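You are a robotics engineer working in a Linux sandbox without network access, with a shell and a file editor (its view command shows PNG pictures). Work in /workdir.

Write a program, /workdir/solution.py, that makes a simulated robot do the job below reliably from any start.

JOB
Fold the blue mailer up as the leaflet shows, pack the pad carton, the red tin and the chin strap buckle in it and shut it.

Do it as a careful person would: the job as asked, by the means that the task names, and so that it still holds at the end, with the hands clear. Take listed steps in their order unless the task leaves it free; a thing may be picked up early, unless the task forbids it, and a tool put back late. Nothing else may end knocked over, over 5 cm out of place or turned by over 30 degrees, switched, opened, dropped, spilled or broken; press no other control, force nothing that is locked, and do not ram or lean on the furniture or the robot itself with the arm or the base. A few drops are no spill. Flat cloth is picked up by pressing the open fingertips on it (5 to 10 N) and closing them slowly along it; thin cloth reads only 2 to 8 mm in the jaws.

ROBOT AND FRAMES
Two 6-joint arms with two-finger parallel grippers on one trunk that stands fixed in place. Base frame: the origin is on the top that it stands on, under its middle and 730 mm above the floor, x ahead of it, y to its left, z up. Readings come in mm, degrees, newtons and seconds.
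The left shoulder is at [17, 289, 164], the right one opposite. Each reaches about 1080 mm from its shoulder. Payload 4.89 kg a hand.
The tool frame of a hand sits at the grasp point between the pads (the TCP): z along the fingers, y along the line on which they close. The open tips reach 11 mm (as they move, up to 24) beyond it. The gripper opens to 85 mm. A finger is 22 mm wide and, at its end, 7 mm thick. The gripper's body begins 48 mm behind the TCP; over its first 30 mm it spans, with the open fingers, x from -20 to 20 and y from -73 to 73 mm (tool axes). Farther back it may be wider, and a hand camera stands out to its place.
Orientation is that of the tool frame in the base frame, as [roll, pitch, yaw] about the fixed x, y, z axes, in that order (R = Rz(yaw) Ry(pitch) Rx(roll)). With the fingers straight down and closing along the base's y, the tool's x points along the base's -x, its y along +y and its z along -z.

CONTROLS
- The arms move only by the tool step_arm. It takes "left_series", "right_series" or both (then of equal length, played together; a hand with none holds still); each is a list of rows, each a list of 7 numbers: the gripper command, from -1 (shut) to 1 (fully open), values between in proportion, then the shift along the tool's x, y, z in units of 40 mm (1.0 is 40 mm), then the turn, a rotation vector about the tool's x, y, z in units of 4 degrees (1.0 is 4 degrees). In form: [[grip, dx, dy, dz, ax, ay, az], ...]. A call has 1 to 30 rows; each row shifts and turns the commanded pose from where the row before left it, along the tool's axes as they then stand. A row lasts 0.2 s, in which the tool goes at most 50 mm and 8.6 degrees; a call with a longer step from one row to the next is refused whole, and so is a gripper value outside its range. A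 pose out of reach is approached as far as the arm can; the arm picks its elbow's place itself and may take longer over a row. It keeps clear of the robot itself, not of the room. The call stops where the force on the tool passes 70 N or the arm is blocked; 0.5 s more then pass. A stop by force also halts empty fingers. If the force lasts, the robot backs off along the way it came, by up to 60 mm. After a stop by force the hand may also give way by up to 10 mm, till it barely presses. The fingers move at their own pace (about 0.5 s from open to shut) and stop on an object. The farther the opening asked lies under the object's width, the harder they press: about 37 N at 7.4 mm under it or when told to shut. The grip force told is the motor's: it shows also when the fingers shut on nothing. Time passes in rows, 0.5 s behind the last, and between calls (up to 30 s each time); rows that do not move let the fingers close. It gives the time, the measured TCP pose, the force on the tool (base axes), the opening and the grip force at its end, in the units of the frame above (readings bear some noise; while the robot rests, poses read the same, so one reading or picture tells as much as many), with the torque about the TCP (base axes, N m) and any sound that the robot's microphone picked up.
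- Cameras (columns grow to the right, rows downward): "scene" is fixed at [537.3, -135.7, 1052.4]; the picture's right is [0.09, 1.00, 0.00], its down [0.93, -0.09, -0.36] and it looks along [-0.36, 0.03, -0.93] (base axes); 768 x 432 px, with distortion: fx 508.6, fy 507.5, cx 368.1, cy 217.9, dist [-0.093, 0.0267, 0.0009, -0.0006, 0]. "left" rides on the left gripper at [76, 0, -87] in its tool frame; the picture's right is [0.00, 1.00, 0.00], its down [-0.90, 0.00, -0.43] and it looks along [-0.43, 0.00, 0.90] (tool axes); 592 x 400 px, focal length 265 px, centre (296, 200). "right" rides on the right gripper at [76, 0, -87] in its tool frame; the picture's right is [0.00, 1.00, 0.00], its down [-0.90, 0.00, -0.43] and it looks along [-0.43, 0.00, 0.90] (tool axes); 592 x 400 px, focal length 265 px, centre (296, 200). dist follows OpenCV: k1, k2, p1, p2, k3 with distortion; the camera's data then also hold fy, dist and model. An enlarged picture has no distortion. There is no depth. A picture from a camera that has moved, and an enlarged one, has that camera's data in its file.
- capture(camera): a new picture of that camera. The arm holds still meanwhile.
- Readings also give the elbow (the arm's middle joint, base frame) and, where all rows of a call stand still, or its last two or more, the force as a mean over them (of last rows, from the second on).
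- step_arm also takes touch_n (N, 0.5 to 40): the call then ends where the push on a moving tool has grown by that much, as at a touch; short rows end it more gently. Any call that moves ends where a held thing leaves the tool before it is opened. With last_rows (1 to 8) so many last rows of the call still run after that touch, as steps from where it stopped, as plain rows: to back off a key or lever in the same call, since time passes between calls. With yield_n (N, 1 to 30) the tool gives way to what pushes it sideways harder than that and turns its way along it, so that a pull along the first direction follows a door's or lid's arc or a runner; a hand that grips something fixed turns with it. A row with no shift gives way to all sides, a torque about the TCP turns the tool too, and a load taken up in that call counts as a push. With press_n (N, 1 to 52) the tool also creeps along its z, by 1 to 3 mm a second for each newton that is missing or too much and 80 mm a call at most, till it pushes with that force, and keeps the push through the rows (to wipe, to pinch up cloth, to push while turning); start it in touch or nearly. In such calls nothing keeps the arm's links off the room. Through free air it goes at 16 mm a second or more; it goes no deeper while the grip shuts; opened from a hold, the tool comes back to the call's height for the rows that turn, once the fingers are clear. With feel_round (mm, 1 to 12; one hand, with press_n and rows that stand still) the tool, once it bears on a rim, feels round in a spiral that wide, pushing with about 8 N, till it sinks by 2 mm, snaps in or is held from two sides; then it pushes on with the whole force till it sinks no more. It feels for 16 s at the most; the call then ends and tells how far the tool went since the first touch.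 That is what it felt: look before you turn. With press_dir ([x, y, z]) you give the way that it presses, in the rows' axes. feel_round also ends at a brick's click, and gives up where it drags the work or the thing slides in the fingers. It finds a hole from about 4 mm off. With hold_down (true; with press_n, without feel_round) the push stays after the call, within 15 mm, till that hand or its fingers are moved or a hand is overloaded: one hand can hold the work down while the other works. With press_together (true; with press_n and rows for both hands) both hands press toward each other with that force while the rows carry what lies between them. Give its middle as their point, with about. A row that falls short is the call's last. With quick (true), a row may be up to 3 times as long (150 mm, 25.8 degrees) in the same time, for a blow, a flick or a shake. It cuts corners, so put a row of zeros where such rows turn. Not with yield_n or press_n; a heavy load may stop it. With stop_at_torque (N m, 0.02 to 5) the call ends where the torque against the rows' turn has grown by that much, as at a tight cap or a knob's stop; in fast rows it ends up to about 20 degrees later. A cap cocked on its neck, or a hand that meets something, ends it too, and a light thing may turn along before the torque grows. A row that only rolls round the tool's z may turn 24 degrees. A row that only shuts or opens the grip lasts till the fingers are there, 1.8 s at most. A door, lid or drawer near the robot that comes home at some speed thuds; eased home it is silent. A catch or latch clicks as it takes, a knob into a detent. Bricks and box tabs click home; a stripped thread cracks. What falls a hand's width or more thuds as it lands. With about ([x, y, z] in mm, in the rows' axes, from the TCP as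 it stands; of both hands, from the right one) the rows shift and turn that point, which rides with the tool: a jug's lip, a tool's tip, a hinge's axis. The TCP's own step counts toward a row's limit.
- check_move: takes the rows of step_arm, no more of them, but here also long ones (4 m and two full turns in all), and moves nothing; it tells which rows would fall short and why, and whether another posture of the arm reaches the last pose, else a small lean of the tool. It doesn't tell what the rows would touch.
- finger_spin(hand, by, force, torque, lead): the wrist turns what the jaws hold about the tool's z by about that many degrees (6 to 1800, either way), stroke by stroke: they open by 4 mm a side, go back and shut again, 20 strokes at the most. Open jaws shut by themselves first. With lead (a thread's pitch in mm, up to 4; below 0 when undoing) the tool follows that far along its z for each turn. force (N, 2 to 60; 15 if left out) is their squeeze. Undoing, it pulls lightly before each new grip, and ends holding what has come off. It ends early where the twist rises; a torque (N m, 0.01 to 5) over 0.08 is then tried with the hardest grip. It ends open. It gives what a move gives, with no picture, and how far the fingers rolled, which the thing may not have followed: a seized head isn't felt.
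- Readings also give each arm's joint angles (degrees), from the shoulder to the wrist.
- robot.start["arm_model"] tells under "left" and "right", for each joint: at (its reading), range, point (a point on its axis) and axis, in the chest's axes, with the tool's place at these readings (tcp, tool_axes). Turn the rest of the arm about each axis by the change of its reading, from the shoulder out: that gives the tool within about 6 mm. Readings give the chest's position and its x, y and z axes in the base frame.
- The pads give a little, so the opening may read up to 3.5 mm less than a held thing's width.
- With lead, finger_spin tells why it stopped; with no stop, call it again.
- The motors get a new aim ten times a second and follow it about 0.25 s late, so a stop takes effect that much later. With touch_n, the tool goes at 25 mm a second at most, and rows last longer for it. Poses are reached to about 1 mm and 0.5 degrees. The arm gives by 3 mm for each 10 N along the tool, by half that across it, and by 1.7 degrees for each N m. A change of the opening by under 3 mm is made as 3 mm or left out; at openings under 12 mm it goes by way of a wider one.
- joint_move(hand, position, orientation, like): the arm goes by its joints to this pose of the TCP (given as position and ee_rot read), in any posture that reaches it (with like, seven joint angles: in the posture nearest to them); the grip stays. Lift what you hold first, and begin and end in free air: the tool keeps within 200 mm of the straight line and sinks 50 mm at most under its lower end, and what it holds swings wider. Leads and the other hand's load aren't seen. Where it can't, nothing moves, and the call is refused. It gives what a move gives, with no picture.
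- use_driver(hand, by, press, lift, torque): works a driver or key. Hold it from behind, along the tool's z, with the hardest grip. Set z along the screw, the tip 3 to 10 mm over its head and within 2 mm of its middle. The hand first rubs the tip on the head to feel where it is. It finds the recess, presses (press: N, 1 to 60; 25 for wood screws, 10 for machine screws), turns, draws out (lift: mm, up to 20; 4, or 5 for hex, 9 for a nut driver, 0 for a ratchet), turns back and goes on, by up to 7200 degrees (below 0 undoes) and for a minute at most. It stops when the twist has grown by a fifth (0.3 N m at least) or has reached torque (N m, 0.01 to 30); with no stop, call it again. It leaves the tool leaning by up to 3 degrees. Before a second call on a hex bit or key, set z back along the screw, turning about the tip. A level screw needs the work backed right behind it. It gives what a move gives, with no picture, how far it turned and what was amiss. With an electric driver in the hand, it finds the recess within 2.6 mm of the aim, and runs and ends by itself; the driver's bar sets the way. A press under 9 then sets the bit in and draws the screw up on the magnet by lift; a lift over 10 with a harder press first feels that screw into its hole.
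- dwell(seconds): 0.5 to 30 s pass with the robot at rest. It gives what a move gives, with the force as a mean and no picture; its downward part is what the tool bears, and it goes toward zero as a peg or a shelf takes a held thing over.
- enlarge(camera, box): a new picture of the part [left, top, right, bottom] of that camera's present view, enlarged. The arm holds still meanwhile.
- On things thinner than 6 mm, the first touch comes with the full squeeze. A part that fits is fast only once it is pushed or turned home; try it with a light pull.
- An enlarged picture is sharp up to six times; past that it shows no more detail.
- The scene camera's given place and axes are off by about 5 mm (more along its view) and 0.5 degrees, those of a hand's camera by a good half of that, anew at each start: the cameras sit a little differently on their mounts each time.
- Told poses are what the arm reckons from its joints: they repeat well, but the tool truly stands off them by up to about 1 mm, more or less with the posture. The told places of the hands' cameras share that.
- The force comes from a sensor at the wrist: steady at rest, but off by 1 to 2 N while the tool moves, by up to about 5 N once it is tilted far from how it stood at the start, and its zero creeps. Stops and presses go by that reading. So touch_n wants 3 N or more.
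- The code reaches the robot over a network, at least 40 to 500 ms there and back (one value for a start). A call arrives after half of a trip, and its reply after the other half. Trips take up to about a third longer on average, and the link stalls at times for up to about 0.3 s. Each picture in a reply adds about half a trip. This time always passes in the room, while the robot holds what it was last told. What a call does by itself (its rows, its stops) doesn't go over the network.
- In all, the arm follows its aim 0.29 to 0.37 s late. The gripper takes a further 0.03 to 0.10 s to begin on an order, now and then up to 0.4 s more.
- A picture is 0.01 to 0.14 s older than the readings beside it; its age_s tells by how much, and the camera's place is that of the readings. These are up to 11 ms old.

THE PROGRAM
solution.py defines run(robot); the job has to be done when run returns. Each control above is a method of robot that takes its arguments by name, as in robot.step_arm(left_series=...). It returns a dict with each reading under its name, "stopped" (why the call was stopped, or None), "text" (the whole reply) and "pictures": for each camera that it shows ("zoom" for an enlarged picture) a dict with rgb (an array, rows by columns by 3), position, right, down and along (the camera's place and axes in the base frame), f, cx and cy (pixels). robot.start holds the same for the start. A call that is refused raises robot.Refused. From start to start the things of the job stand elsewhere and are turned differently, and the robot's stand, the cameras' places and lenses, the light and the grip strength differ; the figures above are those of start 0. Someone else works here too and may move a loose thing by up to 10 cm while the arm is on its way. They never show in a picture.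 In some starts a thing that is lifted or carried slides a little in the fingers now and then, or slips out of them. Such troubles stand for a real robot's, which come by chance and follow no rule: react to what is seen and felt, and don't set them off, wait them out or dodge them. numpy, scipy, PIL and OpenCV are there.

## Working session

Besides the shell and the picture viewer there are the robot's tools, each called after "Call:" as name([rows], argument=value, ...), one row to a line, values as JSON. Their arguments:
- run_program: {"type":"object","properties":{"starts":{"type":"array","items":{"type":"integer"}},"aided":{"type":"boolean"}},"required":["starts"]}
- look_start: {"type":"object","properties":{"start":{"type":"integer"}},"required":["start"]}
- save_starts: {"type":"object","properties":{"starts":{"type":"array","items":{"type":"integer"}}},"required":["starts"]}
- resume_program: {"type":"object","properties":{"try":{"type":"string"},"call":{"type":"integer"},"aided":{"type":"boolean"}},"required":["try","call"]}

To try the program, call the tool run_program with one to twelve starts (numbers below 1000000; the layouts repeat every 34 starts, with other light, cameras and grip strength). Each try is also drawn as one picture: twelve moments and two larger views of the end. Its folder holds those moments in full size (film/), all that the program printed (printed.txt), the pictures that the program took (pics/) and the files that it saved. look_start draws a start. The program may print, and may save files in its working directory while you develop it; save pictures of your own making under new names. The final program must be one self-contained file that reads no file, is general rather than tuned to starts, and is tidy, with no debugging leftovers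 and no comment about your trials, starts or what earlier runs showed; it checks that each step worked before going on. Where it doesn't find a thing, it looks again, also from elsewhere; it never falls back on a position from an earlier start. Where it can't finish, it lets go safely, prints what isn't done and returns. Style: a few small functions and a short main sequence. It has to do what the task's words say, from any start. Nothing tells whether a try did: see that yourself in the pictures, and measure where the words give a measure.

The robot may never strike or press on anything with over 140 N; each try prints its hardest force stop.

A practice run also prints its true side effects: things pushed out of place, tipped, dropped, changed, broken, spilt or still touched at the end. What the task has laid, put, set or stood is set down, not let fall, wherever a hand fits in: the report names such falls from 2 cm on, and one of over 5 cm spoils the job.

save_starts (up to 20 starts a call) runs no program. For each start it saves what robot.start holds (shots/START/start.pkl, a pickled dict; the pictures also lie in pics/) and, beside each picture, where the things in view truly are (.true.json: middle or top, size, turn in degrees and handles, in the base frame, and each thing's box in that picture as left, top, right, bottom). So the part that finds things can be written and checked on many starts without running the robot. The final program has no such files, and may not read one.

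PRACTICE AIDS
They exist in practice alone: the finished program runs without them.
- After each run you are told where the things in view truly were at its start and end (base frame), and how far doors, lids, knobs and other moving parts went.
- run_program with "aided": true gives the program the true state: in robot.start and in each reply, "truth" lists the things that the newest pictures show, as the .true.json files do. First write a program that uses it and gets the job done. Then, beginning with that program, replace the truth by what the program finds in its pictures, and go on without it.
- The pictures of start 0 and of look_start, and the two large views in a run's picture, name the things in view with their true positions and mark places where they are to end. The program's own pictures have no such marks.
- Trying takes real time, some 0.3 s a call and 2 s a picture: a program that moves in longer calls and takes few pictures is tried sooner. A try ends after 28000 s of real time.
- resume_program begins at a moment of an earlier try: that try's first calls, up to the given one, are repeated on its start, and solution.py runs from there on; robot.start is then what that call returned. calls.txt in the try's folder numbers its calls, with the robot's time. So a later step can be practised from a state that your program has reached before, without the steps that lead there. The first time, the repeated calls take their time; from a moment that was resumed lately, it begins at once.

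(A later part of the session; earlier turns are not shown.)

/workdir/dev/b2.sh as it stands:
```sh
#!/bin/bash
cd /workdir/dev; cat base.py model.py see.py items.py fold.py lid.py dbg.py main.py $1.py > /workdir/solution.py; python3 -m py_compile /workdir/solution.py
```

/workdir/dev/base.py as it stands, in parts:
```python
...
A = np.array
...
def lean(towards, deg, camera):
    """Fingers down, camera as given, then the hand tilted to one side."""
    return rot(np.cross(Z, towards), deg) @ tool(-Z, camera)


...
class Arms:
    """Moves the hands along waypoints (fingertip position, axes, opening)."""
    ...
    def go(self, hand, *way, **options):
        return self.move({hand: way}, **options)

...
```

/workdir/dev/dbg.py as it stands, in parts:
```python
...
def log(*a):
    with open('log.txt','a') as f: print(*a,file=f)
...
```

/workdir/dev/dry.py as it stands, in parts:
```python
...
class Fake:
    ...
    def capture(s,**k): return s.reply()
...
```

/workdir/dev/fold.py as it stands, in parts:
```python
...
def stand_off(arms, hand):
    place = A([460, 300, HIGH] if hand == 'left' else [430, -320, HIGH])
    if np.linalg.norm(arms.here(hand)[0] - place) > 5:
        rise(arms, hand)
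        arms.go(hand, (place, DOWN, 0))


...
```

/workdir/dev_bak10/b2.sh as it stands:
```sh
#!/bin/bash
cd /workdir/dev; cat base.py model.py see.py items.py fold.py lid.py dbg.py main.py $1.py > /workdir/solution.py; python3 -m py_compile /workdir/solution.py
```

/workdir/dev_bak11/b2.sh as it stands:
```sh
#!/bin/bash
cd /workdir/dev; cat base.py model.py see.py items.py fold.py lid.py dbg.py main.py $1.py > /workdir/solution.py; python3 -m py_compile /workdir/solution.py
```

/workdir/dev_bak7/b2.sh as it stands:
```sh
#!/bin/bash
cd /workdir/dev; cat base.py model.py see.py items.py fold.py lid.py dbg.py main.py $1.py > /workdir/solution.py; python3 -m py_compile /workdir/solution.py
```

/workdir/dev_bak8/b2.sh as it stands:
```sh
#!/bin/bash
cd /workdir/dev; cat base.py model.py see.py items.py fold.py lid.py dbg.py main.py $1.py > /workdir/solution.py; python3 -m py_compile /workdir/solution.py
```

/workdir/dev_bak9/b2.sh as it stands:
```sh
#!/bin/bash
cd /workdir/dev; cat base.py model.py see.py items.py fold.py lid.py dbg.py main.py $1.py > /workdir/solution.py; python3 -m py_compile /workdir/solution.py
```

View /workdir/tmp/v.png

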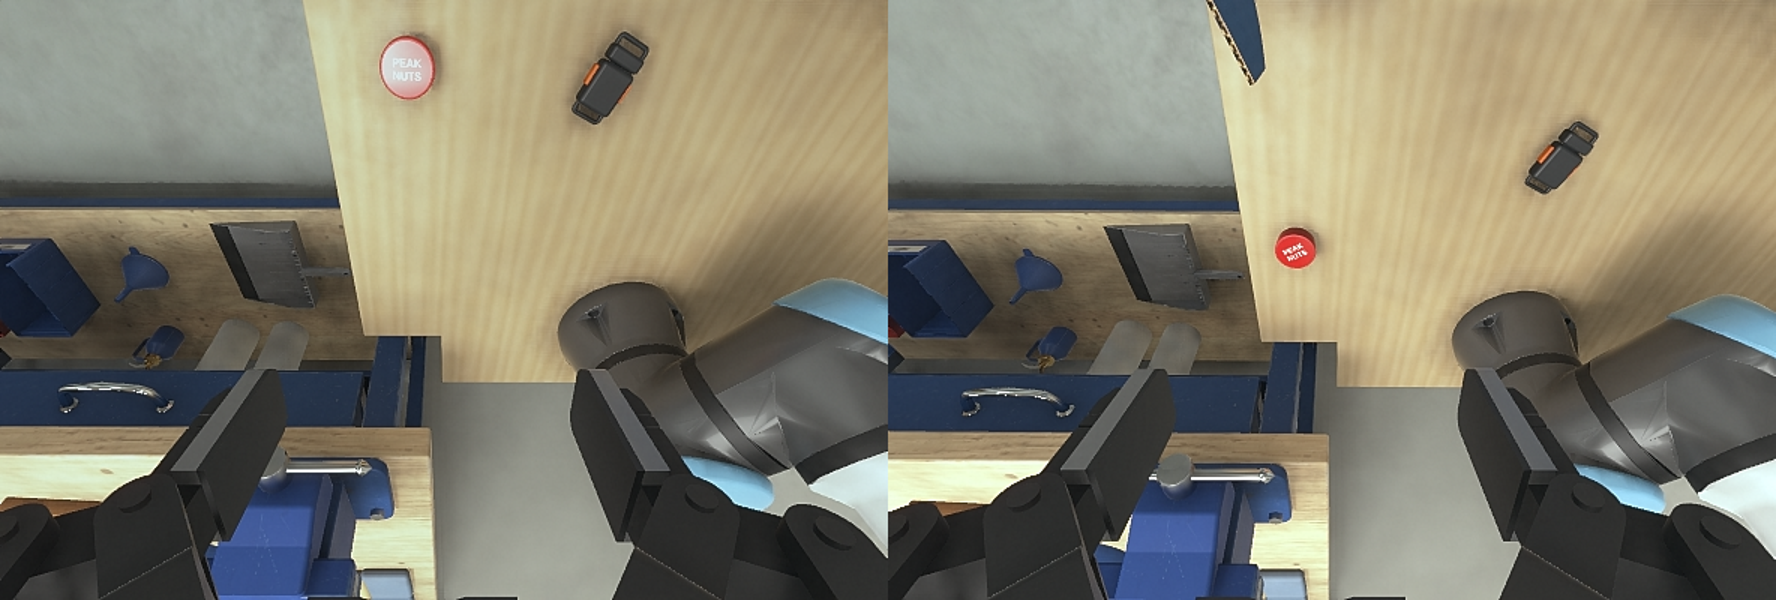

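```bash
cd /workdir && cat > dev/e29.py <<'EOF'

def run(robot):
    arms=Arms(robot)
    log(robot.start['pictures']['scene']['position'])
    stand_off(arms,'right')
    for tip,R in ((A([430,250,380]),lean(-Y,35,-Y)),(A([520,250,400]),lean(-Y+.3*X,40,-Y)),(A([330,260,420]),lean(-Y-.4*X,35,-Y))):
        arms.go('left',(tip,R,85),(tip,R,85)); robot.capture(camera='left')
EOF
dev/b2.sh e29
```

```text
(no output)
```

Call:
run_program(starts=[31], aided=true)

```text
start 31: the program ran to its end; ended at 9 s after 7 calls; force stops 0; side effects: none; picture: runs/095_start31/film.png
truly, at the start (base frame, mm): blue mailer middle [280.0, -154.0, 2.0], turned 71.0 degrees; pad carton middle [280.0, -492.0, 9.0], turned -48.0 degrees; blue mailer inside top [276.0, -152.0, 3.0], turned 71.0 degrees; red tin middle [316.0, 119.0, 9.0], turned 178.0 degrees; chin strap buckle middle [149.0, 129.0, 8.0], turned -116.0 degrees; blue mailer right front ear middle [400.0, -74.0, 2.0], turned to -0.0 degrees (shut 90.0, open 0.0); blue mailer right inner wall middle [344.0, 30.0, 2.0], turned to 0.0 degrees (shut 90.0, open 0.0); blue mailer right wall top middle [333.0, -3.0, 2.0], turned to 0.0 degrees (shut 90.0, open 0.0); blue mailer right outer wall middle [321.0, -36.0, 2.0], turned to -0.0 degrees (shut 90.0, open 0.0); blue mailer front wall middle [362.0, -183.0, 2.0], turned to 0.0 degrees (shut 90.0, open 0.0); blue mailer right back ear middle [236.0, -16.0, 2.0], turned to 0.0 degrees (shut 90.0, open 0.0); blue mailer left front ear middle [323.0, -291.0, 2.0], turned to -0.0 degrees (shut 90.0, open 0.0); blue mailer back wall middle [196.0, -124.0, 2.0], turned to -0.0 degrees (shut 90.0, open 0.0); blue mailer right lid wing middle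 [150.0, 4.0, 2.0], turned to 0.0 degrees (shut 90.0, open 0.0); blue mailer left inner wall middle [215.0, -337.0, 2.0], turned to 0.0 degrees (shut 90.0, open 0.0); blue mailer left wall top middle [227.0, -304.0, 2.0], turned to 0.0 degrees (shut 90.0, open 0.0)
truly, at the end (base frame, mm): blue mailer middle [280.0, -154.0, 2.0], turned 71.0 degrees; pad carton middle [280.0, -492.0, 9.0], turned -48.0 degrees; blue mailer inside top [276.0, -152.0, 3.0], turned 71.0 degrees; red tin middle [316.0, 119.0, 9.0], turned 178.0 degrees; chin strap buckle middle [149.0, 129.0, 8.0], turned -116.0 degrees; vice screw bar middle [430.0, 378.0, 216.0], turned to -0.0 degrees (shut 0.0, open 200.0); vice jaw middle [430.0, 453.0, 240.0], slid to -0.0 (shut 0.0, open 80.0); blue mailer left front ear middle [323.0, -291.0, 2.0], turned to -0.0 degrees (shut 90.0, open 0.0); blue mailer front wall middle [362.0, -183.0, 2.0], turned to 0.0 degrees (shut 90.0, open 0.0); blue mailer left outer wall middle [238.0, -271.0, 2.0], turned to -0.0 degrees (shut 90.0, open 0.0); blue mailer left wall top middle [227.0, -304.0, 2.0], turned to 0.0 degrees (shut 90.0, open 0.0); blue mailer left inner wall middle [215.0, -337.0, 2.0], turned to 0.0 degrees (shut 90.0, open 0.0); blue mailer right front ear middle [400.0, -74.0, 2.0], turned to -0.0 degrees (shut 90.0, open 0.0); blue mailer left back ear middle [160.0, -233.0, 2.0], turned to 0.0 degrees (shut 90.0, open 0.0); blue mailer right outer wall middle [321.0, -36.0, 2.0], turned to -0.0 degrees (shut 90.0, open 0.0); blue mailer back wall middle [196.0, -124.0, 2.0], turned to -0.0 degrees (shut 90.0, open 0.0)
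truly, parts that move: blue mailer right front ear turns from 90 (shut) to 0 (open) degrees: -0 at the start, -0 to -0 on the way, -0 at the end; blue mailer right inner wall turns from 90 (shut) to 0 (open) degrees: 0 at the start, 0 to 0 on the way, 0 at the end; blue mailer right wall top turns from 90 (shut) to 0 (open) degrees: 0 at the start, 0 to 0 on the way, 0 at the end; blue mailer right outer wall turns from 90 (shut) to 0 (open) degrees: -0 at the start, -0 to -0 on the way, -0 at the end; blue mailer front wall turns from 90 (shut) to 0 (open) degrees: 0 at the start, 0 to 0 on the way, 0 at the end; blue mailer right back ear turns from 90 (shut) to 0 (open) degrees: 0 at the start, 0 to 0 on the way, 0 at the end; blue mailer left front ear turns from 90 (shut) to 0 (open) degrees: -0 at the start, -0 to -0 on the way, -0 at the end; blue mailer back wall turns from 90 (shut) to 0 (open) degrees: -0 at the start, -0 to -0 on the way, -0 at the end
```

```bash
cd /workdir && cp tmp/final_v5.py solution.py; d=$(ls -d runs/* | tail -1); echo $d; cat $d/log.txt | cut -c1-300; ls $d/pics; python3 - <<EOF
from PIL import Image
import glob
f=sorted(glob.glob('$d/pics/*left.png'))[1:]
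W=Image.new('RGB',(592*3,400))
for i,k in enumerate(f): W.paste(Image.open(k).convert('RGB'),(592*i,0))
W.save('tmp/v.png')
EOF
```

```text
runs/095_start31
[397.3 550.1 656.2]
000_left.json
000_left.png
000_right.json
000_right.png
000_scene.json
000_scene.png
004_left.json
004_left.png
006_left.json
006_left.png
008_left.json
008_left.png
```

View /workdir/tmp/v.png

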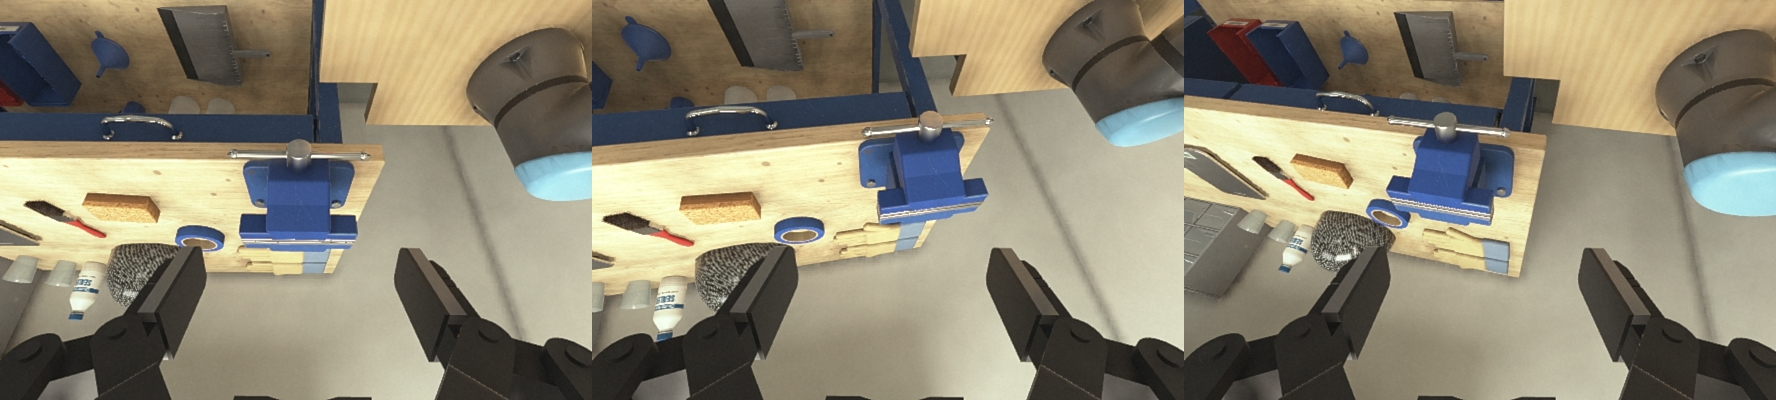

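```bash
cd /workdir && cmp solution.py tmp/final_v5.py && echo same && wc -l dev/*.py solution.py && cat dev/base.py
```

```text
same
   184 dev/base.py
     6 dev/caps.py
    76 dev/dbg.py
    87 dev/dry.py
    87 dev/dryw.py
    39 dev/e10.py
     5 dev/e11.py
    19 dev/e12.py
    14 dev/e13.py
    13 dev/e14.py
    10 dev/e15.py
    14 dev/e16.py
    14 dev/e17.py
    18 dev/e18.py
    12 dev/e19.py
    17 dev/e20.py
    18 dev/e21.py
    24 dev/e22.py
     7 dev/e23.py
     6 dev/e24.py
    15 dev/e25.py
    15 dev/e26.py
    14 dev/e27.py
     9 dev/e28.py
     7 dev/e29.py
    17 dev/e5.py
    20 dev/e6.py
     6 dev/e7.py
    26 dev/e8.py
    17 dev/e9.py
    10 dev/ends.py
    20 dev/final.py
   356 dev/fold.py
   353 dev/items.py
    38 dev/kin.py
    84 dev/lid.py
    57 dev/main.py
    32 dev/marg.py
    27 dev/marg2.py
    18 dev/marg3.py
    17 dev/marg4.py
    72 dev/model.py
    37 dev/off.py
   269 dev/see.py
    16 dev/sweep.py
    14 dev/tile.py
  1378 solution.py
  3614 total
import copy
import re

import numpy as np
import cv2
from scipy.optimize import least_squares, minimize
from scipy.spatial.distance import cdist
from scipy.spatial.transform import Rotation

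A = np.array
X, Y, Z = np.eye(3)
HANDS = ('left', 'right')
HIGH = 250
DOWN = np.diag([-1., 1., -1.])
SIGN = {'left': 1, 'right': -1}
SHOULDER = {hand: A([60., 420 * sign, 164]) for hand, sign in SIGN.items()}


class Failed(Exception):
    """A step did not work."""


def unit(v):
    return A(v, float) / np.linalg.norm(v)


def rot(axis, deg):
    return Rotation.from_rotvec(unit(axis) * np.radians(deg)).as_matrix()


def cos(deg):
    return np.cos(np.radians(deg))


def sin(deg):
    return np.sin(np.radians(deg))


def tool(z, x):
    """Tool axes with the fingers along z and the camera towards x."""
    z = unit(z)
    x = unit(x - z * np.dot(x, z))
    return np.column_stack([x, np.cross(z, x), z])


def lean(towards, deg, camera):
    """Fingers down, camera as given, then the hand tilted to one side."""
    return rot(np.cross(Z, towards), deg) @ tool(-Z, camera)


def tip_length(gap):
    """How far the fingertips reach beyond the TCP at this opening."""
    return np.sqrt(57.5 ** 2 - (gap / 2 - 5.7) ** 2) - 33


def other(hand):
    return HANDS[hand == 'left']


def bearing(hand, tip, R):
    """The direction of the arm's plane, in degrees."""
    x, y, _ = tip - 260 * R[:, 2] - SHOULDER[hand]
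    return np.degrees(np.arctan2(y, x) + SIGN[hand] * np.arcsin(min(134 / np.hypot(x, y), 1)))


def wrap(angle, middle=0):
    return (angle - middle + 180) % 360 - 180 + middle


def split(hand, tip, R):
    """Tilt vector and spin of the tool, the spin within the wrist's range."""
    axis = np.cross(-Z, R[:, 2])
    tilt = axis / max(np.linalg.norm(axis), 1e-9) * np.arccos(np.clip(-R[2, 2], -1, 1))
    x = Rotation.from_rotvec(-tilt).apply(R[:, 0])
    spin = wrap(np.degrees(np.arctan2(-x[1], -x[0])), bearing(hand, tip, R))
    return A([tilt[0], tilt[1], np.radians(spin)])


def join(angles):
    return (Rotation.from_rotvec([*angles[:2], 0]) * Rotation.from_rotvec([0, 0, angles[2]])).as_matrix() @ DOWN


def shortfall(reply):
    """The line of a reply that tells of a pose out of reach, if there is one."""
    return next((line for line in reply.splitlines() if 'out of reach' in line), None)


def near_miss(stop):
    """Whether a call ended only because a pose was missed by a little."""
    misses = A(re.findall(r'short by ([\d.]+) mm and ([\d.]+) deg', stop), float)
    return len(misses) > 0 and (misses <= [8, 3]).all()


class Arms:
    """Moves the hands along waypoints (fingertip position, axes, opening)."""

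    def __init__(self, robot):
        self.robot = robot
        self.now = robot.start
        self.gap = {h: min(self.opening(h), 85) for h in HANDS}
        self.aim = {h: self.tcp(h) for h in HANDS}
        self.pressed, self.laden, self.gripping, self.clicks = set(), set(), {}, 0
        self.mount = {h: np.zeros(6) for h in HANDS}

    def tcp(self, hand):
        R = Rotation.from_euler('xyz', self.now[hand + '_ee_rot'], degrees=True).as_matrix()
        return A(self.now[hand + '_position'], float), R

    def tip(self, hand):
        p, R = self.tcp(hand)
        return p + R[:, 2] * tip_length(self.opening(hand))

    def opening(self, hand):
        return self.now[hand + '_finger_gap']

    def squeezing(self, hand):
        return self.now[hand + '_finger_force'] > 4

    def here(self, hand, shift=(0, 0, 0), gap=None):
        """The waypoint of the pose last aimed at, shifted or with another opening."""
        (p, R), gap = self.aim[hand], self.gap[hand] if gap is None else gap
        return p + R[:, 2] * tip_length(gap) + shift, R, gap

    def path(self, hand, way, mm, deg):
        """The waypoints cut into steps, as TCP poses with their openings."""
        p, R = self.aim[hand]
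        steps = []
        for tip, R1, gap in way:
            tip0 = p + R[:, 2] * tip_length(gap)
            a0, a1 = split(hand, tip0, R), split(hand, tip, R1)
            turn = np.degrees(np.linalg.norm(a1 - a0))
            n = int(max(np.linalg.norm(tip - tip0) / mm, turn / deg) - 1e-3) + 1
            for t in np.arange(1, n + 1) / n:
                R = join(a0 + (a1 - a0) * t)
                p = tip0 + (tip - tip0) * t - R[:, 2] * tip_length(gap)
                steps.append((p, R, gap))
        return steps

    def rows(self, hand, steps):
        rows = []
        for q, Q, gap in steps:
            p, R = self.aim[hand]
            turn = Rotation.from_matrix(R.T @ Q).as_rotvec(degrees=True)
            rows.append([float(v) for v in (gap / 42.5 - 1, *R.T @ (q - p) / 40, *turn / 4)])
            self.aim[hand], self.gap[hand] = (q, Q), gap
        return rows

    def sync(self, *hands):
        self.aim.update({h: self.tcp(h) for h in hands})

    def move(self, ways, mm=42, deg=7.5, **options):
        """Plays the ways of one or both hands and tells whether a touch ended them. Goes on after a harmless stop."""
        paths = {h: self.path(h, way, mm, deg) for h, way in ways.items()}
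        n = max(map(len, paths.values()))
        for i in range(0, n, 30):
            series = {h + '_series': self.rows(h, (path + path[-1:] * n)[i:min(i + 30, n)]) for h, path in paths.items()}
            self.now = self.robot.step_arm(**series, **options)
            self.clicks += str(self.now.get('heard')).count('click')
            stop = self.now['stopped'] or shortfall(self.now['text'])
            if stop or 'press_n' in options:
                self.sync(*ways)
            if not stop:
                continue
            if 'as was asked' in stop:
                return True
            unloaded = 'left the tool' in stop and ('press_n' in options or not self.gripping.keys() & ways)
            if not (unloaded or near_miss(stop)):
                raise Failed(stop)
            done = i + int(re.search(r'row (\d+)', stop).group(1)) - unloaded
            rest = {h: [(p + R[:, 2] * tip_length(gap), R, gap) for p, R, gap in path[done:] or path[-1:]]
                    for h, path in paths.items()}
            return done < n and self.move(rest, **options)
        return False

    def go(self, hand, *way, **options):
        return self.move({hand: way}, **options)

    def press(self, hand, direction, newtons, *way, **options):
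        along = self.aim[hand][1].T @ unit(direction)
        self.pressed.add(hand)
        return self.go(hand, *way, press_n=newtons, press_dir=along.tolist(), **options)

    def wait(self, seconds):
        self.now = self.robot.dwell(seconds=seconds)
```

```bash
cd /workdir && cat dev/items.py
```

```text
LIFT = A([0, 0, 24, 0, 0])


class Item:
    """A thing to pack: its size, that of its plain body, its colour as a whole and one that it shows somewhere,
    its slot in the box (x, y, x when pushed aside) and how far under its width the fingers may be told to close."""

    def __init__(self, name, length, width, body=None, colour=None, mark=None, slot=None, squeeze=16):
        self.name, self.length, self.width, self.body, self.colour, self.mark = name, length, width, body, colour, mark
        self.slot, self.squeeze, self.round, self.c, self.yaw, self.tried = slot, squeeze, length == width, None, 0, []

    def hand(self):
        return HANDS[int(self.c[1] < -60)]

    def outline(self, centre, yaw, size=None):
        corners = [(cos(a), sin(a), 0) for a in range(0, 360, 20)] if self.round else [(1, 1, 0), (-1, 1, 0), (-1, -1, 0), (1, -1, 0)]
        return A(corners) * (size or (self.length, self.width, 0)) / 2 @ rot(Z, yaw).T + [*centre[:2], 0]


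def around(centre, reach):
    """An area of the table: x from, to, y from, to."""
    return np.repeat(centre[:2], 2) + reach * A([-1, 1, -1, 1])


def locate(view, item, area, edge):
    """Score, place and yaw of an item's best match within an area."""
    def find(area, z, step, shape, yaws, ring):
        points = grid(area[0] - 72, area[1] + 72, area[2] - 72, area[3] + 72, z, step)
        (shade, seen), (marks, _) = (view.plan(getattr(view, colour), points) for colour in (item.colour, item.mark))
        within = np.pad(seen[72 // step:-72 // step, 72 // step:-72 // step], 72 // step)
        weight = np.clip(cv2.blur(marks * seen, (60 // step,) * 2) / .008, .45, 1) * within
        floor = seen & (points[..., 0] > edge)
        shade[floor] += (.5 - shade[floor]) * shade[floor].sum() / (floor.sum() + 1)
        return match(np.where(seen, shade, .5), points, lambda yaw: [shape(yaw)], [0] if item.round else yaws, ring, weight)
    def silhouette(yaw):
        foot = item.outline((x, y), yaw, item.body)
        return np.vstack([foot, view.shadow(foot + item.body[2] * Z, 0)]) - [x, y, 0]
    _, (x, y), yaw = find(area, 8, 4, lambda yaw: item.outline((0, 0), yaw), range(0, 180, 15), 14)
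    return find(around((x, y), 16), 0, 1, silhouette, yaw + np.arange(-20, 21, 1.5), 6)


def grip(pose, gap=0):
    """The waypoint for a pose: x, y, height of the item's foot, the camera's heading, the hand's lean that way."""
    x, y, z, heading, tilt = pose
    way = rot(Z, heading) @ X
    return A([x, y, z + 4.5 + 11 * sin(abs(tilt))]), lean(way, tilt, way), gap


def pose_of(point):
    """The pose of a waypoint."""
    (x, y, z), R, _ = point
    heading = np.degrees(np.arctan2(R[1, 0], R[0, 0]))
    tilt = np.degrees(np.arcsin(-R[:, 2] @ rot(Z, heading) @ X))
    return A([x, y, z - 4.5 - 11 * sin(abs(tilt)), heading, tilt])


def swing(hand, *poses):
    """The poses on a way that curves round the arm's own foot."""
    x0, y0, _ = SHOULDER[hand]
    def polar(x, y, z, heading, tilt):
        angle = np.degrees(np.arctan2(y - y0, x - x0))
        return angle, np.hypot(x - x0, y - y0), z, wrap(heading - angle, -150 * SIGN[hand]), tilt
    steps = [polar(*poses[0])]
    for pose in poses[1:]:
        n = 2 + int(np.max(np.abs(np.subtract(polar(*pose), steps[-1])) / [8, 40, 40, 14, 14]))
        steps += list(np.linspace(steps[-1], polar(*pose), n)[1:])
    return [A([x0 + r * cos(a), y0 + r * sin(a), z, a + turn, tilt]) for a, r, z, turn, tilt in steps]


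def balls(*rods):
    """Centres and radii of balls strung along rods (end, end, radius)."""
    return np.vstack([np.column_stack([np.linspace(a, b, 9), [radius] * 9]) for a, b, radius in rods])


def apart(a, b):
    return (cdist(a[:, :3], b[:, :3]) - a[:, 3:] - b[:, 3]).min()


def elbow_room(hand, point, edge, standing=np.zeros((1, 4))):
    """How far (mm) the arm at a waypoint keeps from itself, its joints' ends, the pole, the wall, the vice and what stands."""
    (tip, R, _), sign, shoulder = point, SIGN[hand], SHOULDER[hand]
    wrist, ahead = tip - 260 * R[:, 2], rot(Z, bearing(hand, tip, R)) @ X
    across = np.cross(ahead, Z) * sign
    link = unit(np.cross(across, R[:, 2])) * sign
    out, up = (wrist - 100 * link - shoulder) @ np.column_stack([ahead, Z])
    bend = np.degrees(np.arccos(np.clip((out ** 2 + up ** 2 - 425 ** 2 - 392 ** 2) / (2 * 425 * 392), -1, 1)))
    rise = np.degrees(np.arctan2(out, up) - np.arctan2(392 * sin(bend), 425 + 392 * cos(bend)))
    elbow = shoulder + 425 * (ahead * sin(rise) + Z * cos(rise))
    roll = np.degrees(np.arctan2(R[:, 1] @ link, -R[:, 0] @ link))
    on = lambda x, y, z: tip + R @ A([x, y, z])
    near = balls((shoulder - 150 * Z, shoulder, 95), (shoulder, shoulder + 150 * across, 84),
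                 (shoulder + 138 * across, elbow + 138 * across, 86))
    far = balls((wrist - 100 * link - 162 * across, wrist - 100 * link - 70 * across, 42), (wrist - 20 * link, wrist + 40 * link, 42),
                (wrist, on(0, 0, -123), 40), (on(0, -50, -86), on(0, 50, -86), 28), (on(0, -25, -12), on(0, 25, -12), 21),
                (on(40, 0, -138), on(78, 0, -110), 21), (on(-48, 0, -148), on(-48, 0, -128), 20))
    room = balls((0 * Z, 70 * Z, 60), (0 * Z, 400 * Z, 25), ([edge - 55, 378, 216], [edge + 115, 378, 216], 10),
                 ([edge - 20, 460, 230], [edge + 80, 460, 230], 50), ([-100, -170, 100], [-100, 170, 100], 10))
    behind = min(elbow[0], (elbow + 150 * across)[0]) - 85 - (edge - 700)
    jaws = balls((on(0, -45, -45), on(0, 45, -45), 22), (on(-25, 0, -5), on(25, 0, -5), 26))
    return min(apart(near, far[18:]), apart(far, room), apart(np.vstack([far[27:], jaws]), standing), behind, 6 * (159 - bend), 5 * (bend - 15), 3 * (170 - abs(roll)))


def slack(hand, pose, box):
    return elbow_room(hand, grip(pose), box.edge, box.standing)


def gate(hand, edge):
    """The pose beside the folding place by which a hand leaves for its side of the table and returns."""
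    return A([edge - 150, 85, 120, 198, 15] if hand == 'left' else [edge - 75, -215, 120, 198, 15])


def porch(hand, edge):
    """Where a hand comes down to the gate's height with its elbow clear of the wall."""
    return gate(hand, edge) + A([60, -60, 0, 0, 0]) * (hand == 'right')


def backed(pose, mm):
    tip, R, _ = grip(pose)
    return pose - [*(R[:, 2] * mm), 0, 0]


def holds(item):
    """Poses and widths by which to take an item, the best first and by one end last, without those that failed twice."""
    turns = range(0, 360, 20) if item.round else (0, 180, 90, 270)
    found = [(A([*item.c, 0, item.yaw + turn, tilt]), item.length if turn % 180 else item.width)
             for tilt in (15, 25, 35, -35, -45) for turn in turns]
    ends = [(pose - [*rot(Z, pose[3]) @ X * (item.length - width) * .6, 0, 0], width) for pose, width in found if pose[4] == -45]
    found = sorted(found, key=lambda hold: abs(hold[0][4]) + 40 * (hold[1] > item.width)) + ends
    return [(pose, width) for pose, width in found if sum(np.abs(wrap(pose - old)).max() < 8 for old in item.tried) < 2]


def finger_room(pose, width, others):
    """How far the open fingers keep from other items."""
    tip, R, _ = grip(pose)
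    fingers = [tip + side * R[:, 1] * (width / 2 + 12) + along * rot(Z, pose[3]) @ X for side in (-1, 1) for along in (-11, 0, 20)]
    gaps = [-cv2.pointPolygonTest(o.outline(o.c, o.yaw)[:, :2].astype('f4'), tuple(f[:2]), True) for o in others for f in fingers]
    return 2 * min(gaps, default=99)


def free_floor(shapes):
    """Gives a function that tells how far an outline keeps from these outlines, seen from above."""
    cell = lambda points: np.clip(np.round(points[:, :2] / 4 + [75, 190]).astype(np.int32), 0, [249, 379])
    free = np.ones((380, 250), np.uint8)
    for shape in shapes:
        cv2.fillPoly(free, [cell(shape)], 0)
    far = np.minimum(cv2.distanceTransform(free, cv2.DIST_L2, 5).T, 99) * 4
    return lambda outline: far[tuple(cell(np.vstack([outline, (outline + np.roll(outline, 1, 0)) / 2])).T)].min()


def best(options, rating, enough):
    """The first option that is rated well enough, or else the best one; with its rating."""
    rated = [(-99, 1, None)]
    for option in options:
        rated.append((rating(option), -len(rated), option))
        if rated[-1][0] >= enough:
            break
    return max(rated)[::2]


def roomiest(hand, box, points, enough):
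    return best(points, lambda point: elbow_room(hand, point, box.edge), enough)[1]


def way_slack(hand, box, *poses):
    return min(slack(hand, pose, box) for pose in swing(hand, *poses))


def access(hand, box, pose):
    """The slack in a pose and on the way from it to the gate."""
    there = slack(hand, pose, box)
    return there if there < -20 else way_slack(hand, box, pose, backed(pose, 90), gate(hand, box.edge))


def choose_rest(item, pose, width, others, far, box, packing):
    """Where to set a held item down: out of the way, or else where it can be gripped anew for packing."""
    hand, near = item.hand(), free_floor([o.outline(o.c, o.yaw) for o in others])
    turns = range(0, 360, 60) if item.round else (0, 180) if width == item.width else (90, 270)
    def rating(to):
        outline = item.outline(to, item.yaw + to[3] - pose[3])
        if far(outline) < 16 or near(outline) < 36 or outline[:, 0].max() > box.edge - 15 or slack(hand, to, box) < 7:
            return -99
        if packing and all(access(hand, box, A([*to[:3], to[3] + turn, 15])) < 12 for turn in turns):
            return -99
        return min(way_slack(hand, box, pose + LIFT, to + LIFT), access(hand, box, to))
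    options = [A([x, y * SIGN[hand], 0, pose[3] + turn, pose[4]])
               for x in np.arange(box.edge - 55, 5, -20) for y in range(140, 461, 20) for turn in range(-150, 181, 30)]
    aim = gate(hand, box.edge) if packing else pose
    options.sort(key=lambda to: np.hypot(*(to - aim)[:2]) + abs(to[3] - pose[3]) / 2)
    return best(options, rating, min(7, slack(hand, pose + LIFT, box) - 2))


def choose_hold(item, others, far, box, packing):
    """A hold that the arm can reach, and the place of rest that it leads to: none if it leads straight into the box."""
    points = rim_points(box)[::5]
    box.standing = np.vstack([np.insert(points[points[:, 2] > 20], 3, 2, axis=1), [0, 0, 0, 0]])
    rating = lambda hold: min(finger_room(*hold, others), access(item.hand(), box, hold[0]))
    ranked = sorted([(min(rating(hold), 7), hold) for hold in holds(item)], key=lambda rated: -rated[0])
    for room, (pose, width) in ranked:
        if packing and room > 3 and pose[4] == 15 and width == item.width:
            return pose, width, None
    for room, (pose, width) in ranked[:8]:
        way, to = choose_rest(item, pose, width, others, far, box, packing)
        if way > min(room, 5) - 4 and room > -14:
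            return pose, width, to
    raise Failed(f'the {item.name} is out of reach')


def follow(arms, hand, gap, *poses, **options):
    return arms.go(hand, *[grip(pose, gap) for pose in swing(hand, *poses)], **options)


def go_home(arms, box, hand, pose):
    follow(arms, hand, arms.gap[hand], pose, gate(hand, box.edge), porch(hand, box.edge))


def find_item(box, item, views, area, least=.42):
    score, place, yaw = max((locate(view, item, area, box.edge) for view in views), key=lambda found: found[0])
    log('  find',item.name,round(score,2),place,yaw)
    if score > least:
        item.c, item.yaw = place, yaw
    return score > least


def spot(arms, box, hand, item, centre):
    return find_item(box, item, [picture(arms, hand)], around(centre, 120))


def search(arms, box, item, views):
    """Finds an item anywhere on the table, in the pictures given or else in new ones from other places."""
    for again in range(3):
        if find_item(box, item, survey(arms, again + 1) if again else views, (-30, box.edge, -530, 530)):
            return
    raise Failed(f'the {item.name} is nowhere to be seen')


def find_again(arms, box, item):
    search(arms, box, item, [look(arms, box, 'right'), *survey(arms, 1)])


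def holding(arms, hand, width):
    return -12 < arms.opening(hand) - width < 4 and arms.squeezing(hand)


def take(arms, box, item, hand, pose, width):
    """Looks at an item again from close by and grips it; gives the pose, or None if the plan has to be made anew."""
    gap, was = min(width + 24, 85), (item.c, item.yaw)
    stand_off(arms, other(hand))
    travel(arms, hand, grip(porch(hand, box.edge), gap), HIGH)
    follow(arms, hand, gap, porch(hand, box.edge), gate(hand, box.edge), backed(pose, 90), backed(pose, 90))
    if not spot(arms, box, hand, item, item.c):
        item.c = None
        return None
    shift, turn = item.c - was[0], 0 if item.round else wrap(2 * (item.yaw - was[1])) / 2
    if np.hypot(*shift) > 12 or abs(turn) > 12:
        return None
    pose = pose + [*shift, 0, turn, 0]
    arms.go(hand, grip(backed(pose, 70), gap), grip(backed(pose, 32), gap), mm=20)
    if not arms.go(hand, grip(pose, gap), mm=5, touch_n=6):
        arms.go(hand, *[grip(pose, min(width + 13, 85))] * 3, *[grip(pose, width - item.squeeze)] * 3)
        show(arms,box,f"gripped {arms.now[hand+'_finger_force']}",hand[0])
        if holding(arms, hand, width):
            arms.laden.add(hand)
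            return pose
    arms.go(hand, *[arms.here(hand, gap=gap)] * 2, grip(backed(pose, 90), gap), mm=20)


def set_down(arms, hand, width, play, *poses):
    """Carries the held item along the poses and lowers it at the last till it touches; tells whether it got there."""
    to, gap = poses[-1], arms.gap[hand]
    follow(arms, hand, gap, *poses[:-1], to + LIFT, mm=30)
    arms.sync(hand)
    if holding(arms, hand, width):
        arms.go(hand, grip(to + LIFT / 2, gap), mm=15)
    arrived = holding(arms, hand, width)
    if arrived:
        arms.go(hand, grip(to - LIFT / 6, gap), mm=2, touch_n=5)
        log('   set',arms.tip(hand),arms.opening(hand))
        arms.go(hand, *[arms.here(hand, Z * .5, min(width + play, 85))] * 3)
    arms.laden.discard(hand)
    arms.go(hand, *[grip(backed(to, mm), arms.gap[hand]) for mm in (30, 90, 90)], mm=20)
    return arrived


def push_aside(arms, box, hand, item):
    """Pushes an item towards a side wall, to make room for the next. The lean keeps the wrist off the lid."""
    u, v, end = item.slot
    side, behind = np.sign(end - u), item.width / 2 + 7.5
    at = lambda u, aside: box.at([u, v, 11], lean(aside * side * X - Y, 15 * np.hypot(1, aside), -Y))
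    start = at(u - side * (behind + 7), .6)
    arms.go(hand, *[drawn_back(start, mm) for mm in (90, 90, 25)], mm=20)
    if not arms.go(hand, start, mm=5, touch_n=6):
        show(arms,box,'push from',hand[0])
        arms.go(hand, at(end - side * behind, .1), start, mm=8)
    arms.go(hand, drawn_back(start, 90), mm=20)


def put_in(arms, box, item, hand, pose):
    """Sets an item down where the hand fits into the box and pushes it to its place; tells whether it shows there."""
    inside = lambda u, v, z: A([*(box.c + box.R @ [u, v, 0])[:2], z, box.yaw - 90, 15])
    u, v, end = item.slot
    if not set_down(arms, hand, item.width, 8, pose, backed(pose, 90), gate(hand, box.edge), inside(u, v - 22, 95), inside(u, v, 3)):
        return False
    if end != u:
        push_aside(arms, box, hand, item)
    return find_item(box, item, [look(arms, box, hand)], around(inside((u + end) / 2, v, 0), 40), .25)


def handle(arms, box, item, others, far, packing):
    """One go at moving an item: out of the way, or into the box. Tells whether it was seen afterwards."""
    hand = item.hand()
    pose, width, to = choose_hold(item, others, far, box, packing)
    item.tried.append(pose)
    log('hold',item.name,pose,width,to)
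    held = take(arms, box, item, hand, pose, width)
    if held is not None and to is None:
        return put_in(arms, box, item, hand, held)
    seen = item.c is not None
    if held is not None:
        set_down(arms, hand, width, 20, held, held + LIFT, to)
        seen, pose = spot(arms, box, hand, item, to), to
    go_home(arms, box, hand, backed(pose, 90))
    return seen


def move_item(arms, box, item, others, far, packing):
    """Handles an item and finds it again, whatever happens."""
    if not attempt(arms, handle, box, item, others, far, packing):
        persist(arms, find_again, box, item)


def clear_way(arms, box, items):
    """Moves the items out of the area that the blank sweeps on its way to the folding place."""
    start, end = box.c[:2], box.stand()
    far = free_floor([shape for t in np.linspace(0, 1, 6) for shape in outlines(start + t * (end - start), box.yaw, {})] +
                     [shape for yaw in np.arange(box.yaw, -73, -5) for shape in outlines(end, yaw, {'front': 85})])
    for _ in range(12):
        in_way = [item for item in items if far(item.outline(item.c, item.yaw)) < 10]
        if not in_way:
            return
        move_item(arms, box, in_way[0], [item for item in items if item is not in_way[0]], far, False)
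    raise Failed('the way for the mailer is not clear')


def pack(arms, box, item, others):
    for _ in range(12):
        persist(arms, settle, box)
        move_item(arms, box, item, others, free_floor([Item('box', 330, 260).outline(box.c, box.yaw)]), True)
        log('   in box at',(item.c - box.c[:2]) @ box.R[:2, :2],wrap(item.yaw-box.yaw))
        if (np.abs((item.c - box.c[:2]) @ box.R[:2, :2]) < [75, 45]).all():
            return
    raise Failed(f'the {item.name} is not in the box')
```

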